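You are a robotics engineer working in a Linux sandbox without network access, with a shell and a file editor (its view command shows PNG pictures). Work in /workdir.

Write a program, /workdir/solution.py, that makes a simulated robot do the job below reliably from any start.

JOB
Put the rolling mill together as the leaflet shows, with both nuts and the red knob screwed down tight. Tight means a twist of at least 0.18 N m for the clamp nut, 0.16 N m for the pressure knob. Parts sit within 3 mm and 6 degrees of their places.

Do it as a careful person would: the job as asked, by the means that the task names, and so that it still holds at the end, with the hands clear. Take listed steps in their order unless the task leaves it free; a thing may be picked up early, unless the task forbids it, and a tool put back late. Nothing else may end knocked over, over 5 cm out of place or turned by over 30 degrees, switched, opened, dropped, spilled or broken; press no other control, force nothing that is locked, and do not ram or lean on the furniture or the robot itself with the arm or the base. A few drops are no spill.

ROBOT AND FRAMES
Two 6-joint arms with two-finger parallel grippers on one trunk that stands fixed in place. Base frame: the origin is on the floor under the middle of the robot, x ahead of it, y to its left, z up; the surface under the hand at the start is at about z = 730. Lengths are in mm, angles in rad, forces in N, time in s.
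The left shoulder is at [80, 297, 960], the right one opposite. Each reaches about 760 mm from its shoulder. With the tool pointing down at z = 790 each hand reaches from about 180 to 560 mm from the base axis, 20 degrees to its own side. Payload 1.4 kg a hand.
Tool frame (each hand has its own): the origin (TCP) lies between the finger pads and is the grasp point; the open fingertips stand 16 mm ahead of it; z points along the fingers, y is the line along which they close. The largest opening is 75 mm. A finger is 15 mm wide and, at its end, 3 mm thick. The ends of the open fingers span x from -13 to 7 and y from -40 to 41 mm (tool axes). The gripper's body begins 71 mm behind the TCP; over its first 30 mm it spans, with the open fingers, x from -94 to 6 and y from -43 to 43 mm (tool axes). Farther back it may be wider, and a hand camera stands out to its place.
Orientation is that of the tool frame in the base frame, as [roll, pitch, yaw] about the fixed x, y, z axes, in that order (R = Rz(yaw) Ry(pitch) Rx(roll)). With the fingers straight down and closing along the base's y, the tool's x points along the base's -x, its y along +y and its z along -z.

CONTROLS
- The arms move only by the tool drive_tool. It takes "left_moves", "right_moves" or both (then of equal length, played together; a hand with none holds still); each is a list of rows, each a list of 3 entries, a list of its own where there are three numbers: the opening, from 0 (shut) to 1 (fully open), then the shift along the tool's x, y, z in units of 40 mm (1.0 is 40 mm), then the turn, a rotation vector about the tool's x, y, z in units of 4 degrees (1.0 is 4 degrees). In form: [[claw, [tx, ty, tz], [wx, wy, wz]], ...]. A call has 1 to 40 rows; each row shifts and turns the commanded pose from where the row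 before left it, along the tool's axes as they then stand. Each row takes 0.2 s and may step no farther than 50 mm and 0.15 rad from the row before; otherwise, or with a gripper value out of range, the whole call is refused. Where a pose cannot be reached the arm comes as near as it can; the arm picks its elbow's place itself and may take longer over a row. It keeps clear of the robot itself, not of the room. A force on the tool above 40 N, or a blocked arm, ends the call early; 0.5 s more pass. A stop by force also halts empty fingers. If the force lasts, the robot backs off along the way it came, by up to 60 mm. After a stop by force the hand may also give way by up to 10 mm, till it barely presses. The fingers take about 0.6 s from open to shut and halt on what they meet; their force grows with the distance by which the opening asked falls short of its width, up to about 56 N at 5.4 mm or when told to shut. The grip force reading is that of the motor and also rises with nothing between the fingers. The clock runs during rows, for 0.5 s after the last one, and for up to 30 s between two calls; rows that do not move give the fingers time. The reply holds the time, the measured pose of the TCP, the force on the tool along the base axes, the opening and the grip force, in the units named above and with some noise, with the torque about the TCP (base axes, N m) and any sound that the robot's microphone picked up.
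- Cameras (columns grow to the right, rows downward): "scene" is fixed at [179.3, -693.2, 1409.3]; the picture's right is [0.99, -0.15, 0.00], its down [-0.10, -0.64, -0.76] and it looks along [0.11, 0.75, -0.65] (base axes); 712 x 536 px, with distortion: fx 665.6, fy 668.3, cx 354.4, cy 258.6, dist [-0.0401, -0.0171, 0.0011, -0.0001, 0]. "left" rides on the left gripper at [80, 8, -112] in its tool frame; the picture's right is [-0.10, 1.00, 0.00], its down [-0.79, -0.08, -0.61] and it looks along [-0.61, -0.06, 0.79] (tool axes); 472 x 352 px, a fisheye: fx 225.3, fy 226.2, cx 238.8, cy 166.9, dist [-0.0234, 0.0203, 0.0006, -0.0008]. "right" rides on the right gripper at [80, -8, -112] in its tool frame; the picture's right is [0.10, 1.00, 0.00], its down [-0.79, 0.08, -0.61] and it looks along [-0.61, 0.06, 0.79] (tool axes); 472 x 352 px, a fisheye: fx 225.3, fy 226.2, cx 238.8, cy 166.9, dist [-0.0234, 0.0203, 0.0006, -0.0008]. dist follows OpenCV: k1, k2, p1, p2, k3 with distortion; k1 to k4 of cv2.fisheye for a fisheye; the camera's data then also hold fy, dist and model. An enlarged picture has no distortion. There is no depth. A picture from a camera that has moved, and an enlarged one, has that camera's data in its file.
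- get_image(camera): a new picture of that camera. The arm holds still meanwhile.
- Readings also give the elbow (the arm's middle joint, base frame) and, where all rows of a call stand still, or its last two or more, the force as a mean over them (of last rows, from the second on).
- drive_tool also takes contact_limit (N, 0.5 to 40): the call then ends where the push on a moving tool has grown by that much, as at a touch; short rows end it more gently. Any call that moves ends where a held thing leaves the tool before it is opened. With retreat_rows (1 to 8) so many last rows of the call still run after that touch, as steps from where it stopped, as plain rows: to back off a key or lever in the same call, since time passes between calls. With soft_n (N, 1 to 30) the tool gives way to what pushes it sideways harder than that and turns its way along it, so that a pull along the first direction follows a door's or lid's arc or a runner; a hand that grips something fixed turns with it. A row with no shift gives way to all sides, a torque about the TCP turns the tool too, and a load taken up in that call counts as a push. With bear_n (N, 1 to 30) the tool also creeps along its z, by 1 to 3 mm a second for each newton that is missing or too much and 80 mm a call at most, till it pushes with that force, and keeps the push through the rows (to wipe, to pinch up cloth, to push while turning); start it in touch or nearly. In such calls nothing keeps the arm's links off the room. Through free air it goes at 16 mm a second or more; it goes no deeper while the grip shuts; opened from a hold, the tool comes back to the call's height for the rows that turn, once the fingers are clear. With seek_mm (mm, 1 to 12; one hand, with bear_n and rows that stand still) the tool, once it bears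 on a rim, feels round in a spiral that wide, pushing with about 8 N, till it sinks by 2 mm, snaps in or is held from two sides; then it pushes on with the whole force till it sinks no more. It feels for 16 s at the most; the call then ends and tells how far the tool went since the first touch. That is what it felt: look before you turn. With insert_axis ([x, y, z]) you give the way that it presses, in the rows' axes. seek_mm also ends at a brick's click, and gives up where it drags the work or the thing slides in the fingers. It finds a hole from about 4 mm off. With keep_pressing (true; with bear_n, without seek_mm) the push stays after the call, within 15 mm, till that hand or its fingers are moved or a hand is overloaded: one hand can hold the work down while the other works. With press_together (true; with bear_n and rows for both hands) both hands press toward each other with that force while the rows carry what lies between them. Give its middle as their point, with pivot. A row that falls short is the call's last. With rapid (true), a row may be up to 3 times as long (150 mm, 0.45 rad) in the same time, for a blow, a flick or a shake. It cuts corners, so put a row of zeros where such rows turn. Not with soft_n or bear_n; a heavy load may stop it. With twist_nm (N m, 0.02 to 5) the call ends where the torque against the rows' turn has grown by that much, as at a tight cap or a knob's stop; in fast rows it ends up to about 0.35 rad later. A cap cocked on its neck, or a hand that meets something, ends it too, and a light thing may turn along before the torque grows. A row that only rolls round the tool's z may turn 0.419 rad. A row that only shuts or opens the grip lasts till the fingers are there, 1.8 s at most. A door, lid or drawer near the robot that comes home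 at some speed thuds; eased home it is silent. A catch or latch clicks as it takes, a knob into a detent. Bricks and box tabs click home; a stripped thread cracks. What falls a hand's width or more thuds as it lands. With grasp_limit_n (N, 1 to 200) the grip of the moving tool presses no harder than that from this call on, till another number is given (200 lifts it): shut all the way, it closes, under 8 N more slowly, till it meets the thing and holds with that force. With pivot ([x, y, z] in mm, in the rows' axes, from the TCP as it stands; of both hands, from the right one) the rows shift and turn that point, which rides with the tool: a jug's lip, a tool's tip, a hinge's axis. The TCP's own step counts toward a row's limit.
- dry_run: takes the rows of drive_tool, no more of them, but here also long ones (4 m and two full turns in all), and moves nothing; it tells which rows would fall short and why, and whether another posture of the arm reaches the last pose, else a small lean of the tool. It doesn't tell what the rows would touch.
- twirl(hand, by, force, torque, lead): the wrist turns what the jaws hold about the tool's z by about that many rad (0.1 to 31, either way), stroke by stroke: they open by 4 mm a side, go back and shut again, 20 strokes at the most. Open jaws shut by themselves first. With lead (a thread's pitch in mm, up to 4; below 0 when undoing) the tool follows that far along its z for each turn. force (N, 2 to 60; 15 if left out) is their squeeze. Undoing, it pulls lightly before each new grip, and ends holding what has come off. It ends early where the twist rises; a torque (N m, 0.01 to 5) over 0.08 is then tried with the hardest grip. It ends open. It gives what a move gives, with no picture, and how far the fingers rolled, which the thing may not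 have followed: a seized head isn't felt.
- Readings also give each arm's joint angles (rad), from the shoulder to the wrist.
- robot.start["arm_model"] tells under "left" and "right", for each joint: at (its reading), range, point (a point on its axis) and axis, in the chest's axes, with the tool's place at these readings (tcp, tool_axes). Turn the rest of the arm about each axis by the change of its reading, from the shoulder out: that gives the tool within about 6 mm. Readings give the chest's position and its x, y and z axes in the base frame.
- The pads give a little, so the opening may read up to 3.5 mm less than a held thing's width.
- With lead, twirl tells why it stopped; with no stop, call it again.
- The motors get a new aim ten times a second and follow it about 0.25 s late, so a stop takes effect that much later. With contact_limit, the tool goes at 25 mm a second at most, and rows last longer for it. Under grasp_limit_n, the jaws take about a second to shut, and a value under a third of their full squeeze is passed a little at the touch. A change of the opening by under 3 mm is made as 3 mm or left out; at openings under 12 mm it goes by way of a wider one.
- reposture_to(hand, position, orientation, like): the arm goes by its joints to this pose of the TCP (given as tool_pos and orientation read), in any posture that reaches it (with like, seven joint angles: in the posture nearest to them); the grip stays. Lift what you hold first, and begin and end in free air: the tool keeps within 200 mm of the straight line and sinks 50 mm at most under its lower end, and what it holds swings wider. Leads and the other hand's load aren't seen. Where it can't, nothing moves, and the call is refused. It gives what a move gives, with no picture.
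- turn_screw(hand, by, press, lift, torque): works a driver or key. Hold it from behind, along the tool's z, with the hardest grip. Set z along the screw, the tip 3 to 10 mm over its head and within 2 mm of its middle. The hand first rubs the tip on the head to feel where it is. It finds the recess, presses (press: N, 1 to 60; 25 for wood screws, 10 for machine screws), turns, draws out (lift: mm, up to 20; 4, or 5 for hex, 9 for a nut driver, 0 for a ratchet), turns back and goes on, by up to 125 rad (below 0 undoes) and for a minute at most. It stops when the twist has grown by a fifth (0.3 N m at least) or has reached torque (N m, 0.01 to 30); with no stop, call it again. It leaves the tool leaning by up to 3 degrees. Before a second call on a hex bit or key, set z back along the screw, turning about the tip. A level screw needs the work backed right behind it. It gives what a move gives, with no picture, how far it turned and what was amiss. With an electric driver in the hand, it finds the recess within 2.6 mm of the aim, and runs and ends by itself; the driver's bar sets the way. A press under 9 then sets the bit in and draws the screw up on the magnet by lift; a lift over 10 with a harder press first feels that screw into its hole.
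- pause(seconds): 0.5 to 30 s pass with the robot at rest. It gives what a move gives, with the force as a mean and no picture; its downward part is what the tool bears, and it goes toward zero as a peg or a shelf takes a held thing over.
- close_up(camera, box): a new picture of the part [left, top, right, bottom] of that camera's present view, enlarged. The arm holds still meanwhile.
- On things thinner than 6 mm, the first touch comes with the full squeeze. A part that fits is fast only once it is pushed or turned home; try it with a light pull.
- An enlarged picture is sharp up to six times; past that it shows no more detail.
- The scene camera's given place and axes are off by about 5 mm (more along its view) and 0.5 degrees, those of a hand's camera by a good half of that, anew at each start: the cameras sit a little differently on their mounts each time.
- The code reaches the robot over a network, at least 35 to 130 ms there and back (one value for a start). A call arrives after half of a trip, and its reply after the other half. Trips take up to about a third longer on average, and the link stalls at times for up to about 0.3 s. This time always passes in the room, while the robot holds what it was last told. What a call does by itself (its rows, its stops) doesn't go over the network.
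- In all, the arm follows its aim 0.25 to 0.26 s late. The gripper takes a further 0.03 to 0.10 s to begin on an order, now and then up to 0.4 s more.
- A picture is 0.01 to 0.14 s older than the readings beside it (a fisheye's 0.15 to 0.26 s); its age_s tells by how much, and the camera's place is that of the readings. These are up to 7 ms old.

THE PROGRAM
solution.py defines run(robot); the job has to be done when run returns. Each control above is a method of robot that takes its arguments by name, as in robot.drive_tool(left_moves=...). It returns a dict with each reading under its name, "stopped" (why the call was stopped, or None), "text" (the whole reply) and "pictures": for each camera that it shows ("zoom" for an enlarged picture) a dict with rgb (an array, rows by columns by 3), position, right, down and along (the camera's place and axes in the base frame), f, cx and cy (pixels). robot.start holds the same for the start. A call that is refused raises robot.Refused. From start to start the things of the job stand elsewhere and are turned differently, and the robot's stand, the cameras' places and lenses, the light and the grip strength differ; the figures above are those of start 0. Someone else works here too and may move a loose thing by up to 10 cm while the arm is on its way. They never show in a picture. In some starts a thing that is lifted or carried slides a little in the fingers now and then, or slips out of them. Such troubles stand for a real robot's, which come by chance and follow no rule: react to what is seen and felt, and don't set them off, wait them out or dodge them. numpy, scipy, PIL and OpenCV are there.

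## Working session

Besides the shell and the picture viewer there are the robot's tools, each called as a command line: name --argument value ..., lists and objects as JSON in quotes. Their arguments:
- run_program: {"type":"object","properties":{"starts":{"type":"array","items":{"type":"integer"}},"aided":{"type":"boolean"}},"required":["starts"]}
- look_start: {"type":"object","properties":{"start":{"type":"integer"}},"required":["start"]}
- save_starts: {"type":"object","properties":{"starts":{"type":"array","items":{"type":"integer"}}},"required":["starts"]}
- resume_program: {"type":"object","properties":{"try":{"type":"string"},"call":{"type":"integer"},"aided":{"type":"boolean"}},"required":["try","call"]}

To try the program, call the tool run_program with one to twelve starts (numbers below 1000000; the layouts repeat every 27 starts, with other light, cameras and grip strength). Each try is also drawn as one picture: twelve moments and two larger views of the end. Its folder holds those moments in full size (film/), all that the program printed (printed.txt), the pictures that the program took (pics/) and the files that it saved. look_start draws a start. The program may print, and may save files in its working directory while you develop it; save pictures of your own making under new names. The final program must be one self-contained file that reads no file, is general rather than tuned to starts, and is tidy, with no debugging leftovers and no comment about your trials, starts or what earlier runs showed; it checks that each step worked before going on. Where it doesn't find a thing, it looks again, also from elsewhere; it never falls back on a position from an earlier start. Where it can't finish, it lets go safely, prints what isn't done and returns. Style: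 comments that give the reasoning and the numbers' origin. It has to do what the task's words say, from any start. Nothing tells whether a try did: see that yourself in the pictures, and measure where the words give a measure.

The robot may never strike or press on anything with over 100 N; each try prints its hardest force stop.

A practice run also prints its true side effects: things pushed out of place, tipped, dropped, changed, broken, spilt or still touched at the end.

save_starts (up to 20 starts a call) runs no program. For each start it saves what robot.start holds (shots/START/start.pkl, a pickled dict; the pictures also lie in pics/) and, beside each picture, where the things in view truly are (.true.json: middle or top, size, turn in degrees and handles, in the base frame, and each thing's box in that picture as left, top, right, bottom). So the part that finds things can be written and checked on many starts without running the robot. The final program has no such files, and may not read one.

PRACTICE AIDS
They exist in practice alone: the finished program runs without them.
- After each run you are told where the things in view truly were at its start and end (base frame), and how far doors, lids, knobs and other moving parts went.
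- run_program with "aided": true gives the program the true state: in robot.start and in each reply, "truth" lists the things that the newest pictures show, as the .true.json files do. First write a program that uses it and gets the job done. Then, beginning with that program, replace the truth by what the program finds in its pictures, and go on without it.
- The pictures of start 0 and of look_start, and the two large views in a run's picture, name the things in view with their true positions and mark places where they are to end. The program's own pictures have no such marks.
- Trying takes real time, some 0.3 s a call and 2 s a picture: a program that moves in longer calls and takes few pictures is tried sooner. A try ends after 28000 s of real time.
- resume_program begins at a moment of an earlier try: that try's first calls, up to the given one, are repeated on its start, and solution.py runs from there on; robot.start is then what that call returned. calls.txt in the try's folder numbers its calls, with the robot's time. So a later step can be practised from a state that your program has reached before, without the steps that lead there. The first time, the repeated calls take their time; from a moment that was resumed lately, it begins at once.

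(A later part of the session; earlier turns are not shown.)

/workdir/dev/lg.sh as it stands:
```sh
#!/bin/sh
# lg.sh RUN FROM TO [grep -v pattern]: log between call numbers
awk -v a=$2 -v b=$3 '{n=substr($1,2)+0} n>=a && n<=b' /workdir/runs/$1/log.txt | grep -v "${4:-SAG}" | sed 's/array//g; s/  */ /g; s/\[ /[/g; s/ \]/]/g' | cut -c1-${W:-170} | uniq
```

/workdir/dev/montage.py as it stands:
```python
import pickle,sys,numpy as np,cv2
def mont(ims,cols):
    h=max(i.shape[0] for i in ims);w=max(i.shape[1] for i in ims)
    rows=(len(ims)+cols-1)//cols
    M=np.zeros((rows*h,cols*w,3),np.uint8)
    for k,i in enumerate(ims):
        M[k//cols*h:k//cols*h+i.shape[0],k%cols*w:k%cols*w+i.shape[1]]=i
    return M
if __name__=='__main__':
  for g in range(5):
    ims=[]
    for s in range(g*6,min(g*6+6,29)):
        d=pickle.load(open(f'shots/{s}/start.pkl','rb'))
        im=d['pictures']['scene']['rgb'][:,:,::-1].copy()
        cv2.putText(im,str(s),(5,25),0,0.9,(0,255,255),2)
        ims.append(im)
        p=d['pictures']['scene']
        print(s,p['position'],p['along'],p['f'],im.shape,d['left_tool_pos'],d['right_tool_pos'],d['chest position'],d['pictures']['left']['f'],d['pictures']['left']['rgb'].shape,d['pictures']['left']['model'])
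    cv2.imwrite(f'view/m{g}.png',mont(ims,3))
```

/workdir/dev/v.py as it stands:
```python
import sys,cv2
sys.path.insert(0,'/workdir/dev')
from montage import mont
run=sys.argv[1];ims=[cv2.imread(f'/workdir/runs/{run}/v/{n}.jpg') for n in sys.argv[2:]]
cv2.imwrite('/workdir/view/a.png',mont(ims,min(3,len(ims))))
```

View /workdir/view/a.png

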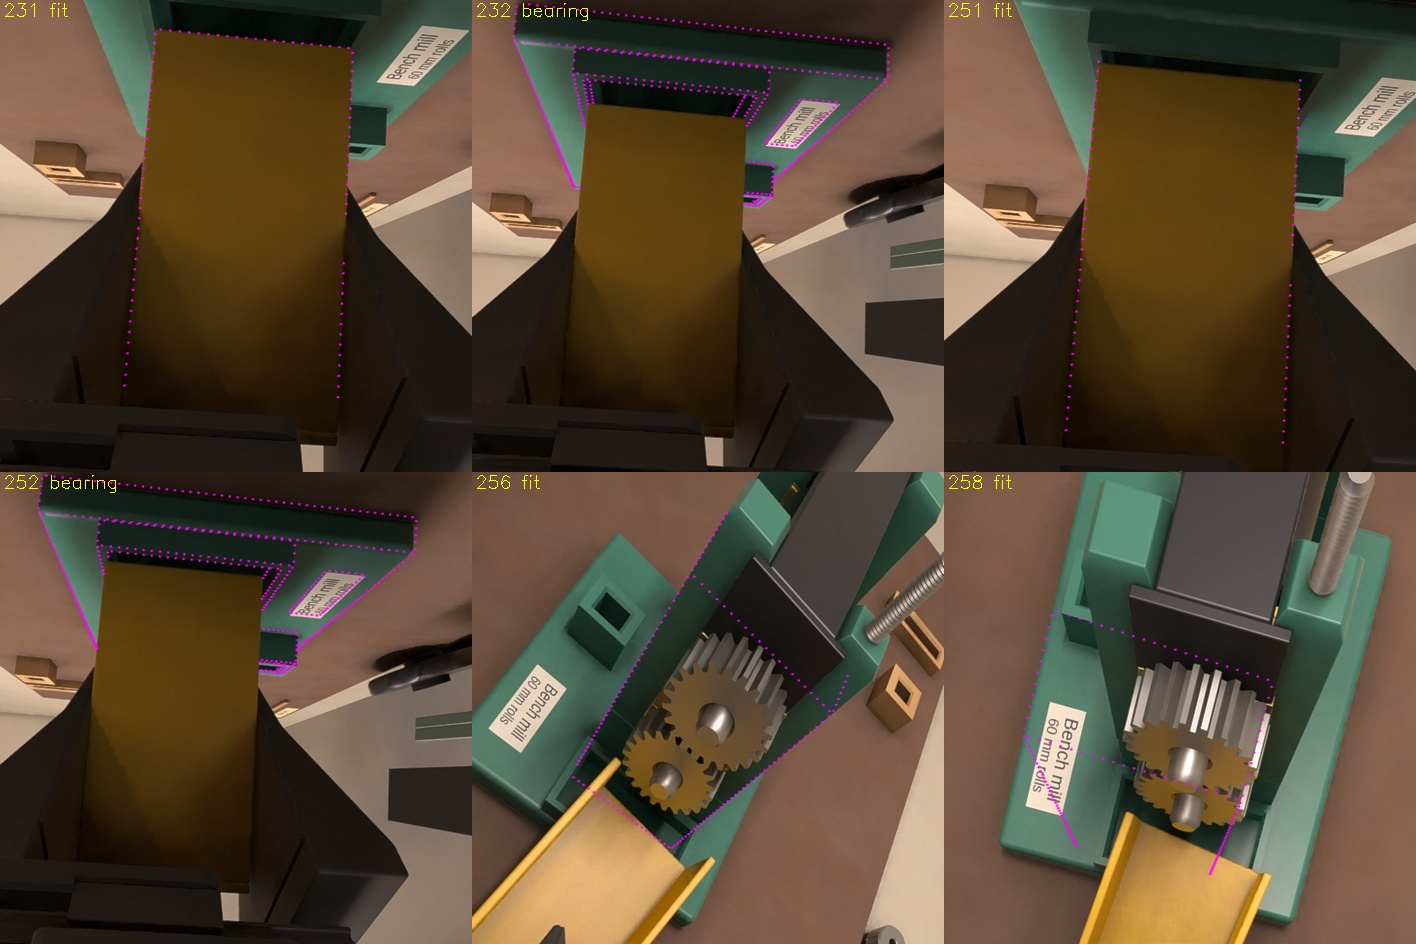

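```bash
cd /workdir && dev/lg.sh 029_start12 738 766 "xxx" | sed 's/SAG \(.*\) \[[^]]*\] \[/SAG [/' | cut -c1-120; for r in 029_start18:579:702 029_start7:564:631; do IFS=: read a b c <<< "$r"; echo $a; dev/lg.sh $a $b $c "SAG\|near\|inspect\|bearing #\|fit #" | cut -c1-130; done;  python dev/v.py 029_start12 $(dev/lg.sh 029_start12 742 752 | grep "bearing #\|fit" | sed 's/.*#\([0-9]*\).*/\1/' | awk '{a[NR]=$1} END{print a[2],a[6],a[8]}')
```

```text
c738 bearing #294 0.60 399.98 [-0.6 -0.3 -1. -1. 0. 0.1]
c738 lined up [-0.9 -0.7 -0.7 1. 0.1 -0.] [-1.1 1.5 -2.4 0.9 -0.8 -0.8]
c739 advance 17.00 [-0.8 -0.2 1.7 -0. -0. -0.4]
c740 advance 35.45 [-1.2 1.2 0.5 0.2 0.2 -0.1]
c741 SAG [-0.4, -2.3, -17.7, 5.2, 0.0, 0.1]
c742 fit #295 0.87 333.28 [0. 0.2 -0.2 -0.2 -0.3 -0.4]
c743 bearing #296 0.61 747.38 [1.2 2.2 0.5 0.7 -0.2 -0.2]
c743 lined up [-2.2 -2.3 -3.3 -1. 0.2 -0.4] [-0.6 1.5 -11.6 5.6 -1.3 -0.2]
c744 SAG [-0.0, -5.7, -12.8, 0.7, 7.1, -0.1]
c745 fit #297 0.87 333.45 [-0.1 -0. 0.1 -0.1 0.1 0.1]
c746 bearing #298 0.64 684.09 [-0.1 0.1 0.4 0.3 0. 0.]
c746 lined up [0.3 -1.5 -1.8 -0.8 0. -0.] [-0.5 0.5 -11.3 4.8 0.7 -0.2]
c747 SAG [-1.4, -10.1, 6.4, -7.2, 6.7, 3.2]
c748 fit #299 0.85 333.43 [0. -0.1 0.1 0. 0. -0.]
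c749 bearing #300 0.59 663.64 [0.3 -0.2 0.8 0.3 0. -0.1]
c749 lined up [1.3 1.6 1.6 -0.2 -0.3 -0.] [-1.1 -4.3 2.6 -2. 3.7 2.2]
c750 SAG [1.0, -21.3, 3.6, -8.6, 4.5, -0.2]
c751 fit #301 0.86 319.70 [-0. 0.1 -0.1 -0. -0.1 -0.1]
c752 bearing #302 0.60 728.16 [0.7 0.2 -0.3 0.1 -0.1 -0.1]
c752 lined up [-1.4 -1.8 -5.6 -0.6 0.6 -0.] [0.4 -13.6 4.8 -5. 3.1 0.6]
c753 advance 8.69 [-1.4 -0.7 7.2 0. -0.2 -0.]
c755 advance 8.69 [2.6 0.1 5.9 0.6 -0.8 0.2]
c756 advance 8.69 [2.4 3.1 6.2 1.3 -1.2 0.2]
c756 jam [3.2 4.1 6.7 1.3 -1.2 0.2]
c758 SAG [-0.4, 3.9, -18.1, 0.7, 2.0, -0.8]
c759 fit #303 0.88 335.57 [-0. -0.2 0.2 0.2 0.3 0.5]
c760 bearing #304 0.61 611.53 [-1.6 0.7 -0.1 -0.2 0.1 0.2]
c760 lined up [0. -0.6 5.5 1. -0.1 0.5] [-0.2 1.3 -9.7 0.6 1.1 -0.4]
c761 advance 19.03 [1.7 2.2 5.6 0.8 -0.4 -0.2]
c762 advance 19.03 [2.6 2.6 6.2 1. -0.8 -0.]
c764 advance 19.03 [1.3 -0.9 -0.4 0.1 -0.1 0.1]
c765 fit #305 0.90 277.27 [0.2 -0.8 0.1 -0.5 -0.3 -1.]
c766 bearing #306 0.61 776.57 [1.9 -0.8 0.5 0.2 -0. -0.1]
c766 end [-0.1 -0.1 -0.4 -0.6 -0.4 -0.9]
029_start18
c579 measure 0.87 398.25 [0.3 -1.2 -0.2 -0.3 0. -0.1] 0.30
c579 STEP 8 steel gear real 2354 cpu 514 sim 1492 {'drive_tool': 1470, 'close_up': 233, 'reposture_to': 1}
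c583 found [-136. -288. 10.] 60 [] 2362
c588 found [-44. 312. 10.] 60 [] 2372
c593 found [40. -120. 10.] 60 [('pressure knob', ([49., -133., 13.]), ([-0.9, -0.3, 0.3]))] 2390
c597 found [264. -220. 10.] 60 [] 2405
c601 found [96. -36. 10.] 60 [('feed rest', ([90., -22., 32.]), ([-0., -0., 1.]))] 2419
c605 found [-20. -300. 10.] 60 [('bridge plate', ([-38., -248., 14.]), ([-0., -0., 1.]))] 2433
c609 found [-68. -300. 10.] 60 [] 2445
c614 found [292. 220. 10.] 60 [] 2462
c619 found [-164. -176. 10.] 60 [] 2475
c623 found [308. -208. 10.] 60 [] 2486
c627 found [44. -304. 10.] 60 [('feed rest', ([44., -292., 37.]), ([-0.4, 0. , -0.9]))] 2500
c631 found [336. -416. 10.] 60 [] 2512
c636 found [-112. 300. 10.] 60 [] 2524
c640 found [180. 180. 10.] 60 [('steel gear', ([197., 152., -2.]), ([0., -1., -0.]))] 2535
c640 route steel gear l tilt31 x[-0.9 0.1 -0.5] w37+22 s0 @[192. 152. 10.] > l tilt30 x[-0.2 0.8 -0.5] w37+22 s0 @[-111. -146. 18.
c651 width 32.60 37.20
c658 lined up [0.2 0.6 1. 0.2 -0.1 -0.] [0.1 -0.2 -3.9 -1.1 -0.6 0.2]
c659 advance 9.03 [0. 1. 1.3 0.1 -0. 0.1]
c663 route steel gear r tilt30 x[0.4 -0.7 0.5] w37+22 s0 @[-108. -149. 18.] > r tilt60 x[-0. -0.5 -0.9] w37+16 s0 @[-0. -74. 85.]
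c671 width 33.20 37.20
c681 lined up [2. -2. -0.7 -0.1 -0.3 -0.3] [0.4 -1.5 -3. 0.4 1. -0.]
c684 lined up [0.1 -0.5 -1.4 -0.3 0.1 -0.2] [0.1 -1.9 -3.5 1.1 2.5 0.6]
c687 lined up [-0.8 -0.4 -1.8 -0.1 0.1 -0.1] [0.3 -2.4 -4.6 1.7 3.2 0.6]
c690 lined up [2. 0.2 1. -0. -0.4 0.1] [0.3 -2.5 -3.4 2.5 3.9 0.9]
c691 advance 17.00 [-1. -1.5 -0.1 -0.4 0.4 -0.2]
c692 advance 28.79 [-1. -0.9 -0.2 -0.5 0.4 -0.]
c694 end [-0.5 -2. 0.6 -0.4 0.3 -0.2]
c697 end [-0.2 -1. 0.5 -0.6 0.4 -0.6]
c702 measure 0.82 328.18 [-0.2 -1.6 0.3 0.4 0. -0.4] -0.11
c702 STEP 9 gear guard real 2742 cpu 573 sim 1820 {'drive_tool': 1750, 'close_up': 282, 'reposture_to': 1}
029_start7
c564 measure 0.84 396.41 [0.7 -1. 0.1 -0.1 0. -0.2] -0.72
c564 STEP 9 gear guard real 2455 cpu 415 sim 1479 {'drive_tool': 1630, 'close_up': 280}
c568 found [203. -350. 42.] 76.63 [('gear guard', ([201., -352., 42.]), ([-0., 0., -1.]))] 2467
c568 route gear guard r tilt61 x[-0.5 0.1 -0.9] w52+22 s0 @[180. -347. 54.] > r tilt30 x[-0.4 0.8 0.5] w52+22 s0 @[-114. -90. 35.]
c577 width 51.10 51.80
c584 lined up [0.9 1.3 1.8 -0.2 0. 0.4] [-0.1 -0.9 -3.1 19. -37.3 -17.6]
c585 advance 9.87 [-1.4 -1. -0.5 -0.1 0.2 -0.5]
c589 route gear guard r tilt15 x[0.5 -0.8 0.3] w52+22 s0 @[-136. -52. 30.] > r tilt75 x[0. -0.3 -1.] w52+16 s0 @[-0. -88. 96.]
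c597 width 51.50 51.80
c608 lined up [-1.1 -0.4 0.9 0.1 0.5 -0.] [0.1 -0.1 -4.2 0.3 0.2 1.7]
c611 lined up [0.8 1.6 1.3 0.7 -0.7 0.1] [0.2 -0.1 -2.6 0.5 -0.8 0.]
c614 lined up [-0.5 -0.1 -1.1 -0.2 0.1 0.3] [0.5 -1.2 -2.5 0.9 -1.9 -0.3]
c615 advance 17.00 [-0.9 1.1 2. -0.3 0.1 0.2]
c616 advance 33.97 [-0.1 0.9 2.1 -0. 0.3 0.2]
c619 lined up [-0.6 -0.2 0.8 -0.8 0.4 -0.1] [0.4 0.6 -2.9 -1.4 -0.9 0.1]
c620 advance 15.05 [-0.7 -0.7 6.4 0.5 0.6 0.3]
c622 advance 15.05 [0.2 -0. 6.5 0.6 0.4 -0.1]
c624 advance 15.05 [1.3 -1.7 0.5 -0.1 0.2 -0.4]
c626 end [-0. -1.2 -0.1 0.9 0. -0.7]
c631 measure 0.96 266.00 [0.1 -0.1 -0.4 0.3 -0. -0.5] -0.82
c631 STEP 10 hand wheel real 2758 cpu 433 sim 1643 {'drive_tool': 1888, 'close_up': 307}
```

View /workdir/view/a.png

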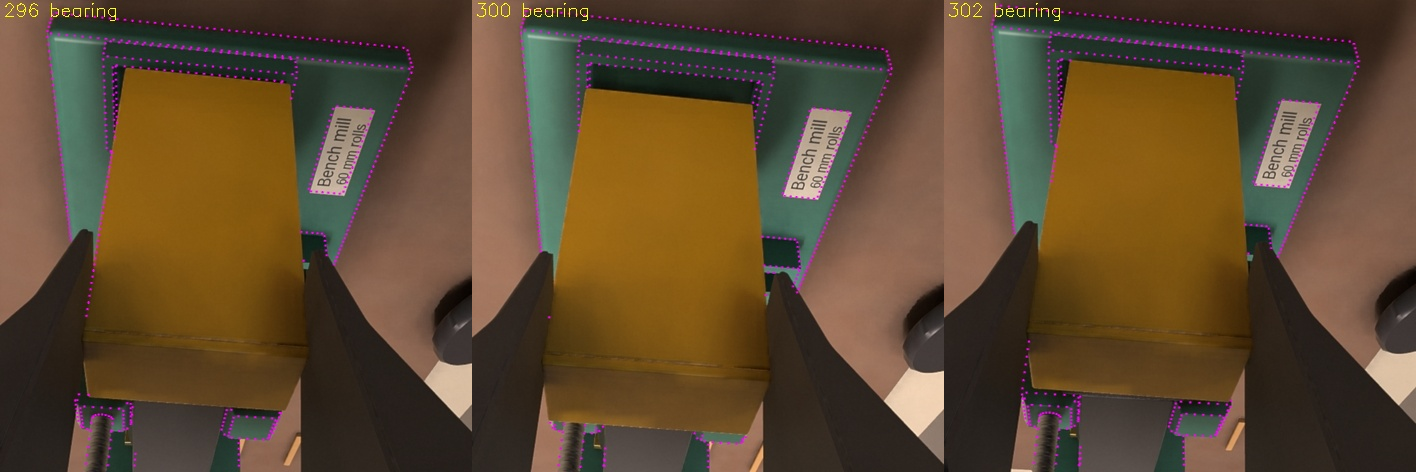

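```bash
cd /workdir && wc -l src/*.py && ls && cat dev/cfg.json
```

```text
   227 src/a_geom.py
   222 src/b_view.py
   186 src/c_parts.py
   278 src/d_robot.py
   139 src/e_room.py
   260 src/f_find.py
   230 src/f_plan.py
   297 src/g_shop.py
   522 src/h_work.py
  2361 total
dev
mock
pics
runs
shots
solution.py
src
start0
view
{"truth":0}
```

```bash
cd /workdir && cat src/h_work.py
```

```text
# ----------------------------------------------------------------------------------------------
# The assembly: find a part, take it, line it up by sight, put it in, and see that it sits.
# ----------------------------------------------------------------------------------------------

STROKE_STEP = 8                                   # degrees a row: just under the 0.15 rad that a row may turn
TWIST_MARGIN = 0.12                               # N m beyond the job's figure, for what the arm's friction hides


def note(*words):
    pass


class Fitter(Shop):
    def __init__(self, robot):
        super().__init__(robot)
        self.failures = []                        # tool poses at which something went wrong in the present step
        self.busy = self.arms[0]

    # -- choosing

    def find(self, seat):
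        """A loose part for a seat, seen from close by."""
        kind = seat.kind
        for slant in (None, 35, 10):
            if slant:
                self.survey(slant)
            for _ in range(30):
                known = [part for part in self.loose() if part.kind is kind]
                colour = 'grey' if kind.colour == 'dark' else kind.colour
                hunches = [place for other, place in self.hunches if other == colour]
                # A part that was only seen from afar may have been taken for another of its colour.
                alike = [part for part in self.loose() if not part.sure and part.kind.colour in (colour, kind.colour)]
                if any(part.sure for part in known):
                    return next(part for part in known if part.sure)
                if len(known) > 1:
                    self.check_on(min(known, key=lambda part: (self.route(part, seat, direct=True)[0], norm(part.T[:3, 3]))))
                elif known or alike and len(hunches) < 3:
                    self.check_on((known or alike)[0])
                elif hunches:
                    self.inspect(hunches[0], 60)
                else:
                    break
        raise Setback(f'no {kind.name} was found')

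    def check_on(self, part):
        """Looks where a part should be and, if nothing is there, as far round as it may have been moved."""
        spot, radius = apply(part.T, part.kind.shape.middle), part.kind.shape.radius
        if not self.inspect(spot, radius + 18, part)[1]:
            self.inspect(spot, radius + 110)

    def free_poses(self, part, rests, keep_off):
        """Ways to set a part down, each with the toll of its rest, at the places on the mat with the most room."""
        kind, spots = part.kind, np.array([(x, y, 0.0) for x in range(-130, 131, 10) for y in range(-320, 301, 10)])
        others = [apply(T, shape.skin) for shape, T in self.things([part]) if shape not in (TABLE, MAT, WALL)]
        taken = cKDTree(np.vstack([*others, *keep_off, MAT.point[MAT.point[:, 2] > 1]])[:, :2])
        room = np.minimum(taken.query(spots[:, :2])[0] - min(kind.shape.radius, 36),
                          1.5 * np.minimum(spots - MAT.low, MAT.high - spots)[:, :2].min(1) - 30)
        merit, found = np.where(room > 8, np.minimum(room, 50) - norm(spots, axis=1) / 20, -np.inf), []
        while len(found) < 7 and np.isfinite(merit.max()):
            found.append(spots[merit.argmax()])
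            merit[norm(spots - found[-1], axis=1) < 80] = -np.inf
        poses = [(shifted(pose(rot_z(yaw)) @ rest, spot), toll)
                 for spot in found for rest, toll in rests for yaw in range(0, kind.period(rest), 30)]
        return [(T, toll) for T, toll in poses if taken.query(apply(T, kind.shape.skin)[:, :2])[0].min() > 8]

    def route(self, part, seat, ignoring=(), keep_off=(), direct=False, via=None):
        """Cost and legs of the best way to get a part to a seat or, with none, just out of the way.

        direct allows no layover; via names the one stop that a held part is to be taken to."""
        kind, grips = part.kind, grips_of(part.kind)
        obstacles = [self.obstacles(arm, [part, *ignoring], alone=True) for arm in self.arms]
        holder = next((k for k, arm in enumerate(self.arms) if arm.held is part), None)
        own = grips if holder is None else [inv(part.grip)[None], np.array([part.width]), np.zeros(1)]

        def stop(T, grips, **role):
            return Stop(kind, T, self.arms, obstacles, grips, self.failures, **role)

        def ends(grips):
            first = stop(part.T, grips, way=part.way_out()) if holder is None else InHand(holder, grips)
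            return first, [stop(seat.T, grips, seat=seat, goal=True)] if seat else []

        if via:
            return best_route([InHand(holder, own), stop(via.T, own, seat=via.seat, goal=True)], own[2], 1)
        first, last = ends(own)
        cost, legs = best_route([first, *last], own[2], 1)
        if cost > 14 and not direct:
            rests, slides, poses = list(zip(kind.rests[:kind.steady], itertools.count(5))), (0,), []
            if holder is not None:
                # However it has come to hang in the hand, there has to be some way to get rid of it.
                rests.append((kind.resting((self.arms[holder].tool() @ part.grip)[:3, :3]), 20))
                poses = [(part.T, 25)] if apply(part.T, kind.shape.hull)[:, 2].min() < 10 else []
            if holder is not None or first.cramped():
                more = odd_grips(kind, part.T, self.arms, obstacles) if holder is None else own
                grips, slides = [np.concatenate(pair) for pair in zip(grips, more)] or grips, (0, 4, 8)
                first, last = ends(grips)
            # What is put aside stays well away from the mill, where hands will need the room.
            poses += self.free_poses(part, rests, keep_off if seat else [*keep_off, lathe([(60, 0), (130, 0)], at=(0, -20, 0))])
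            layovers = [stop(T, grips, slides=slides, toll=toll, goal=not seat) for T, toll in poses]
            cost, legs = best_route([first, *layovers, *last], grips[2], 4)
        return cost, legs

    def in_the_way(self, part, points, radii=0.0, margin=4.0):
        """The other loose parts that come within a margin of some balls, the nearest first."""
        gaps = {other: Obstacles([(other.kind.shape, other.T)]).clearance(points, radii)
                for other in self.loose() if other is not part}
        return sorted((other for other in gaps if gaps[other] < margin), key=gaps.get)

    def plan(self, part, seat, keep_off, depth=0):
        """The next leg on a part's way, as (part, take, leave): its own, or that of a part that must make room.

        There are no moves for a part that first needs a closer look."""
        if not part.sure and part.grip is None:
            return part, None, None
        skin = part.kind.shape.skin
        swept = [apply(seat.T, skin) + by for by in stations_on([np.zeros(3), *seat.way], 8)] if seat else []
        blockers = self.in_the_way(part, np.vstack(swept)) if seat else []
        if part.grip is None:
            blockers += self.in_the_way(part, apply(part.T, skin) + 12 * Z, margin=-1.5)
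        legs = [] if blockers else self.route(part, seat, keep_off=keep_off)[1]
        if legs:
            return part, *legs[0]
        if part.grip is not None and seat:
            return self.plan(part, None, keep_off + swept, depth)
        if not blockers:
            for move in sum(self.route(part, seat, self.loose(), keep_off)[1], []):
                if move and (move.stop.seat or move.stop.T is part.T):
                    centres, radii = swept_by(move)
                    blockers += self.in_the_way(part, centres, radii)
                    swept.append(centres[centres[:, 2] - radii < 125])
        for blocker in blockers if depth < 2 and part.grip is None else ():
            with contextlib.suppress(Setback):
                return self.plan(blocker, None, keep_off + swept, depth + 1)
        part.sure = False
        raise Setback(f'no way to take the {part.kind.name} was found')

    # -- handling

    def look_at(self, arm, part, T, margin):
        """A picture of a part at a pose, with all that may hide some of it."""
        shape = part.kind.shape
        view = arm.look(apply(T, shape.hull + np.sign(shape.hull - shape.middle) * margin))
        view.blockers += [(FRAME, HERE)] + [(p.kind.shape, p.T) for p in self.parts if p is not part and p.grip is None]
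        return view

    def watch(self, arm, part, reach):
        """Fits a lying part anew from where the hand is, so that the arm's own errors drop out."""
        T, match, length = part.refit(self.look_at(arm, part, part.T, reach / 2), part.T, stiffness(reach / 2.5, 2.5), reach)
        if length < 25:
            return                                  # hidden from here: the last sight of it has to do
        if match < 0.4:
            part.sure = False
            raise Setback(f'the {part.kind.name} is not where it was')
        part.T = T

    def feel(self, arm):
        """Fits the held part in the hand.  The pads fix it along their closing line; it may have slid between them."""
        part = arm.held
        if arm.opening < part.width - 7:
            raise Setback(f'the {part.kind.name} is not in the hand')
        view, tool = self.look_at(arm, part, arm.tool() @ part.grip, 4), arm.tool()
        expected = tool @ part.grip
        swivels = np.outer([-0.3, -0.12, 0.12, 0.3], Y)
        for turns, degrees in ((swivels, [3, 8, 3]), (itertools.product((-0.22, 0, 0.22), (-0.7, -0.35, 0, 0.35, 0.7), (-0.25, 0, 0.25)), [8, 20, 8])):
            tries = [turned(expected, rot(tool[:3, :3] @ turn), apply(tool, 8 * Z)) for turn in turns]
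            T, match, length = part.refit(view, expected, stiffness([4, 1.5, 4], degrees, tool[:3, :3]), 7, tries)
            if length < 40 or coverage(view, part.kind.shape, T) < 0.25:
                return
            if match > 0.55:
                break
        if match < 0.35:
            raise Setback(f'the {part.kind.name} cannot be made out in the hand')
        part.grip = inv(tool) @ T

    def take_bearing(self, arm, near):
        """Corrects the arm's pose, for its present posture, by a sight of the frame."""
        points = FRAME.point[norm(FRAME.point - near, axis=1) < 110]
        view = arm.look(points[np.isin(np.arange(len(points)), np.argsort(-apply(inv(arm.camera()), points)[:, 2])[:-len(points) // 10])])
        view.blockers += [(p.kind.shape, p.T if p.grip is None else arm.tool() @ p.grip) for p in self.parts]
        T, match, length = follow_up(view, FRAME, HERE, stiffness(3, 0.7), 6)
        if match < 0.4 and length > 250:            # the frame stands loose, and may have been shifted
            match, T = sight_frame(view, HERE, 25)
        note('bearing', view, [(FRAME, T)], match, length, offset(T, HERE))
        if match > 0.4 and length > 60:
            arm.base = inv(T) @ arm.base

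    def close_in(self, arm, part, hold, by, within):
        """Corrects the open hand's place by sight until it is within these limits (tool axes) of a hold, or off it by some shift."""
        for attempt in range(3):
            self.watch(arm, part, 6)
            miss = abs(apply(inv(arm.tool()), (part.T @ hold)[:3, 3] + by))
            note('near', miss)
            if (miss < np.array(within) * (1 + attempt / 3)).all():
                return
            if attempt < 2:
                arm.settle(shifted(part.T @ hold, by), 5)
        if norm(miss) > 5 + norm(by) / 4:
            self.failures.append(part.T @ hold)
            raise Setback(f'the hand did not get round the {part.kind.name}')

    def get_round(self, arm, part, hold, back, spare):
        """Brings the open fingers round a part, from a way back."""
        self.park(arm.partner)
        self.travel(arm, arm.reach(shifted(part.T @ hold, back)))
        self.watch(arm, part, 10)
        arm.way_out = [shifted(part.T @ hold, back)]
        # Stop with the fingertips just short of the part and see that they will pass it.
        short = min(40, 24 - apply(inv(hold), part.kind.shape.skin)[:, 2].min()) * unit(back)
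        for by, within in ((short, (4, spare / 4, 8)), (np.zeros(3), (1.6, 2.5, 1.6))):
            arm.glide(shifted(part.T @ hold, by), 5)
            self.close_in(arm, part, hold, by, within)

    def take(self, part, move):
        arm, kind = move.arm, part.kind
        hold = inv(part.T) @ move.tool
        arm.asked_opening = move.opening
        self.get_round(arm, part, hold, move.back, move.opening - move.width)
        arm.jaws(0, 5)
        note('width', arm.opening, move.width)
        if abs(arm.opening - move.width + 2) > 5:
            self.failures.append(arm.tool())
            arm.jaws(move.opening)
            part.sure = False
            raise Setback(f'the fingers did not close squarely on the {kind.name}')
        # Closing squares the part to the pads, and centres it between them.
        grip = inv(arm.tool()) @ part.T
        span = next(direction for direction, width in kind.spans if width == move.width)
        lines = np.vstack([s * grip[:3, :3] @ kind.twins[:, :3, :3] @ span for s in BOTH])
        part.grip = turned(grip, swing(lines[lines[:, 1].argmax()], Y), 8 * Z)
        part.grip[1, 3] = 0
        arm.held, part.width, part.lodged = part, move.width, None
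        arm.way_out = [shifted(arm.tool(), corner) for corner in move.stop.way]
        self.back_out(arm)
        self.feel(arm)

    def locate(self, arm, seat):
        """The held part's pose, by sight of it and, at a seat, of the frame."""
        self.feel(arm)
        if seat:
            self.take_bearing(arm, seat.T[:3, 3])
        return arm.tool() @ arm.held.grip

    def line_up(self, arm, goal, way, seat):
        """Brings the held part onto the line that runs along a way through a pose."""
        for attempt in range(4):
            arm.settle(goal @ inv(arm.held.grip))
            miss = offset(self.locate(arm, seat), goal)
            note('lined up', miss, arm.sag * 1000)
            if not seat or norm(np.cross(miss[:3], way)) < 1.0 + 0.2 * attempt and norm(miss[3:]) < 0.025:
                break

    def advance(self, arm, goal, way):
        """Moves the held part along a way to a pose; False where something stops it short.

        The arm is a spring of 0.2 to 0.5 N/mm, so aiming 8 mm on pushes with 4 N at the most."""
        end = goal @ inv(arm.held.grip)
        length = (end - arm.tool())[:3, 3] @ way
        for done in [*np.arange(17, length - 8, 35), length]:
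            target = shifted(end, (done - length) * way)
            arm.follow(arm.line(target, 2.5 if done <= 25 else 4))
            for push in (4, 8, None):
                behind = (target - arm.tool())[:3, 3] @ way
                note('advance', done, offset(arm.tool(), target))
                if behind < (2.5 if done == length else 4.5):
                    break
                if push is None:
                    return False
                if behind > 6 and done <= 25:
                    self.feel_round(arm, shifted(target, (4 - behind) * way), way, 2 + push / 2)
                    arm.glide(target, 2.5)
                else:
                    arm.shake(shifted(target, push * way), 3)
        return True

    @staticmethod
    def feel_round(arm, centre, way, radius):
        """Rubs the part lightly over what it has met, in a widening spiral, so that it can drop in."""
        t = np.sqrt(np.linspace(0, 1, 36))
        spiral = t[:, None] * np.c_[radius * np.cos(5 * np.pi * t), radius * np.sin(5 * np.pi * t), 2 * t]
        arm.follow(arm.reach(np.array([shifted(centre, by) for by in spiral @ swing(Z, way).T])), 0)

    def leave(self, move):
        arm, stop, part = move.arm, move.stop, move.arm.held
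        place = move.tool @ part.grip
        poses = [shifted(place, corner) for corner in stop.way[::-1] if not move.slide or corner[2] > move.slide + 5]
        poses.append(shifted(place, move.slide * Z))
        self.travel(arm, arm.reach(poses[0] @ inv(part.grip)))
        arm.way_out = [arm.tool()]
        if stop.seat:
            self.locate(arm, stop.seat)
        arm.glide(poses[1] @ inv(part.grip), 6)
        for hover, goal in zip(poses[1:], poses[2:]):
            way = unit((goal - hover)[:3, 3])
            arm.way_out.insert(0, hover @ inv(part.grip))
            # If it will not go in where it seems to be lined up, the sight may be a little off: try round about.
            for aside in ((0, 0), (0, 0), (1, 1), (-1, -1), (1, -1), (-1, 1)):
                aside = swing(Z, way)[:, :2] @ aside
                self.line_up(arm, shifted(hover, aside), way, stop.seat)
                if self.advance(arm, shifted(goal, aside), way) or not stop.seat:
                    break
                note('jam', offset(arm.tool() @ part.grip, goal))
                arm.glide(hover @ inv(part.grip), 4)
            else:
                self.failures += [move.tool] * 2
                raise Setback(f'the {part.kind.name} does not go in')
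        # The part may have given way in the fingers, so only a sight tells whether it is home.
        for _ in range(2 if stop.seat else 0):
            behind = (goal - self.locate(arm, stop.seat))[:3, 3] @ way
            note('end', offset(arm.tool() @ part.grip, goal))
            if behind < (3 if move.slide or stop.seat.twist else 1.5):
                break
            arm.shake(shifted(arm.tool(), min(behind + 2, 8) * way), 3)
        self.let_go(arm, move)
        part.T, part.seat, part.sure, self.busy = place, stop.seat, False, arm
        if stop.seat:
            stop.seat.part = part
        self.back_out(arm)

    def let_go(self, arm, move):
        part = arm.held
        part.T, part.grip, arm.held = arm.tool() @ part.grip, None, None
        if not move.slide:
            arm.jaws(0, 2)                          # with the springs slack, what is under it takes its weight
        arm.jaws(move.opening)
        arm.way_out = [shifted(arm.tool(), move.back)]

    # -- screwing

    def best_arc(self, part, opening):
        """The arm, and its holds in clockwise order, for a long stroke on a nut or the knob with the hand little tilted."""
        spins, best = np.array([pose(rot_z(-angle)) for angle in range(0, 720, STROKE_STEP)]), (0, None, None)
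        for arm, tilt in itertools.product(self.arms, range(-45, 46, 15)):
            obstacles = self.obstacles(arm, [part], alone=True)
            # The middle of the part's head lies 7 mm inside the fingertips.
            holds = spins @ pose(rot_y(tilt), part.kind.head * Z) @ pose(DOWN, 9 * Z)
            low, high = (arm.reach(shifted(part.seat.T, height * Z) @ holds) for height in (-TURNS * part.kind.pitch, 20))
            free = [min(joint_room(a), joint_room(b)) > 0.12 and obstacles.arm_clearance(arm, a, opening, cap=3) > 1.5
                    for a, b in zip(low[:len(spins) // 2], high)] * 2
            first = 0
            for k in range(len(free)):
                first = first if free[k] else k + 1
                if (merit := (k - first) * (1 - abs(tilt) / 90)) > best[0]:
                    best = (merit, arm, holds[first:k + 1])
        if best[0] < 2:
            raise Setback(f'no arm can turn the {part.kind.name}')
        note('arc', best[1].name, len(best[2]) * STROKE_STEP, math.degrees(math.acos(-best[2][0][2, 2])))
        return best[1:]

    def screw(self, part):
        """Turns a nut or the knob down, stroke by stroke, until it holds out against the twist asked for."""
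        opening = part.kind.spans[0][1] + 14
        arm, arc = self.best_arc(part, opening)
        self.busy, arm.asked_opening, at, strokes = arm, opening, len(arc) // 2, 0
        part.T = pose(p=part.T[:3, 3])
        self.get_round(arm, part, arc[at], 30 * unit(Z - arc[at][:3, 2]), 14)
        arm.way_out = []
        try:
            # Half as many turns again as the thread has are enough.
            while strokes * (len(arc) - 1) * STROKE_STEP < 1.5 * 360 * TURNS:
                part.T = pose(p=part.T[:3, 3])
                arm.follow(arm.reach(part.T @ arc[at::-1]), 2)
                self.close_in(arm, part, arc[0], np.zeros(3), (3, 4, 2.5))
                arm.jaws(0, 2, grasp_limit_n=part.kind.squeeze)
                # Closing has centred the hand on the part along the fingers' line.
                tool = arm.tool()
                axis = apply(tool, apply(inv(tool), part.T[:3, 3]) * [1, 0, 1])
                stroke = arm.reach(np.array([turned(tool, rot_z(-k * STROKE_STEP), axis) for k in range(1, len(arc))]))
                tight = arm.twist(stroke, part.seat.twist + TWIST_MARGIN)
                note('STROKE', strokes, part.T[:3, 3], tight, arm.opening, arm.reply[arm.name + '_ft_torque'], gap(tool, arm.tool())[1])
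                arm.jaws(opening, 1)
                if tight:
                    return
                strokes, at = strokes + 1, len(arc) - 1
            raise Setback(f'the {part.kind.name} turns without getting tight')
        finally:
            arm.jaws(opening, 2, grasp_limit_n=200)
            arm.way_out = [shifted(arm.tool(), 35 * unit(Z - arm.tool()[:3, 2]))]
            self.back_out(arm)

    # -- checking

    def measure(self, arm, part):
        """A part's pose in its seat, by sight of it and of the frame; None where it cannot be made out."""
        seat = part.seat
        self.take_bearing(arm, seat.T[:3, 3])
        view = self.look_at(arm, part, part.T, 12)
        T, match, length = part.refit(view, part.T, stiffness(5, 3), 12)
        # One picture gives the distance to 3 mm only, but the guides hold the part to its way in within about 1 mm.
        sight, across = unit(T[:3, 3] - view.T[:3, 3]), swing(Z, seat.way[0])[:, :2]
        nearer = (sight @ across) @ ((T - seat.T)[:3, 3] @ across) / (norm(sight @ across) ** 2 + 1 / 3 ** 2)
        T = part.kind.nearest(shifted(T, -nearer * sight), seat.T)
        note('measure', match, length, offset(T, seat.T), nearer)
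        return T if match > 0.55 and length > 40 else None

    def verify(self, part, depth=0.0):
        """Sees that a part is in its seat, at least as deep as given; if need be from other sides as well."""
        seat, sights, seen = part.seat, [], None
        for attempt, arm in enumerate([self.busy] * 3 + [self.busy.partner]):
            if attempt or norm(arm.tool()[:3, 3] - seat.T[:3, 3]) > 150:
                try:
                    self.park(arm.partner)
                    sights.append(self.go_see(arm, seat.T[:3, 3], (210, 260, 320), 45, sights, part))
                except Setback:
                    continue
            T = self.measure(arm, part)
            if T is not None:
                miss, seen = offset(T, seat.T), T
                # The job allows 3 mm and 6 degrees; the rest is for the error of the sight.
                if max(miss[:3] @ unit(seat.way[0]) + depth, norm(np.cross(miss[:3], unit(seat.way[0]))) - 1) < 2.2 \
                        and norm(miss[3:]) < math.radians(4.5):
                    part.T = shifted(seat.T, min(0, miss[2]) * Z) if seat.twist else seat.T
                    return
        if not depth:
            seat.part, part.seat = None, None
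            if seen is not None:
                part.T, part.sure, part.lodged = seen, True, seat
        raise Setback(f'the {part.kind.name} does not sit in its place')

    # -- one step of the leaflet

    def carry(self, part, seat):
        """Makes the next move on a part's way: it, or one that is in its way, is looked at or carried somewhere."""
        moved, take, leave = self.plan(part, seat, [])
        if not leave:
            self.check_on(moved)
            return
        note('route', moved.kind.name, [(take, leave)])
        if take:
            self.take(moved, take)
            legs = self.route(moved, None, via=leave.stop)[1]
            if not legs:
                return
            leave = legs[0][1]
        self.leave(leave)
        if not moved.seat:
            self.watch(leave.arm, moved, 8)
            moved.sure = True

    def held(self):
        return next((arm.held for arm in self.arms if arm.held), None)

    def hemmed_in(self, part, seats):
        """Whether a part will be hard to get at when its turn comes, with the mill built up that far."""
        before = seats[:max(k for k, seat in enumerate(seats) if seat.kind is part.kind)]
        obstacles = [self.obstacles(arm, self.loose(), True, [(s.kind.shape, s.T) for s in before]) for arm in self.arms]
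        return Stop(part.kind, part.T, self.arms, obstacles, grips_of(part.kind), []).cramped()

    def make_room(self, seats):
        """Moves aside what lies behind or beside the frame, while the hands can still get at it."""
        for _ in range(8):
            try:
                late = [part for part in self.loose() if norm(part.T[:3, 3]) < 230 and KIT.index(part.kind) > KIT.index(YOKE)]
                part = self.held() or next((part for part in late if self.hemmed_in(part, seats)), None)
                if part is None:
                    return
                self.carry(part, None)
            except (Setback, self.robot.Refused) as setback:
                self.recover(setback)

    def install(self, seat):
        """Fills a seat, and tells whether that was seen to have worked."""
        setbacks, self.failures = 0, []
        for _ in range(30):
            try:
                if seat.part is None:
                    part = self.held() or self.find(seat)
                    self.carry(part, seat if part.kind is seat.kind else None)
                    continue
                self.verify(seat.part)
                if seat.twist:
                    self.screw(seat.part)
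                    self.verify(seat.part, TURNS * seat.kind.pitch)
                return True
            except (Setback, self.robot.Refused) as setback:
                self.recover(setback)
                setbacks += 1
                if setbacks == 8:
                    break
        return False

    def recover(self, setback):
        """Finds out whether a hand has lost its part, and gets both hands out into the open."""
        print(setback)
        note('SETBACK', setback)
        for arm in self.arms:
            with contextlib.suppress(Setback, self.robot.Refused):
                part = arm.held
                if part:
                    arm.drive([arm.q + arm.lead(arm.q)] * 5)
                    if arm.opening < part.width - 7:
                        below = (arm.tool() @ part.grip)[:3, 3] * [1, 1, 0]
                        part.T, part.grip, part.sure, arm.held = shifted(part.kind.rests[0], below), None, False, None
                self.back_out(arm)

    def clear_hands(self):
        """Sets down what is still held, and folds both arms away."""
        for arm in self.arms:
            for _ in range(3):
                try:
                    if arm.held:
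                        self.leave(self.plan(arm.held, None, [])[2])
                    self.park(arm)
                    break
                except (Setback, self.robot.Refused) as setback:
                    self.recover(setback)


def run(robot):
    fitter, seats, done = Fitter(robot), leaflet_steps(), []
    try:
        fitter.get_bearings()
        fitter.survey()
        fitter.make_room(seats)
        done = list(itertools.takewhile(fitter.install, seats))
        # These only sit loosely on the outside, where the later steps may have shifted them.
        done = [seat for seat in done if seat.kind not in (GUARD, WHEEL, REST) or fitter.install(seat)]
    except (Setback, robot.Refused) as setback:
        print(setback)
    fitter.clear_hands()
    left = [seat.kind.name for seat in seats if seat not in done]
    print('Not done: ' + ', '.join(left) if left else 'The mill is together, and its nuts and knob are tight.')
```

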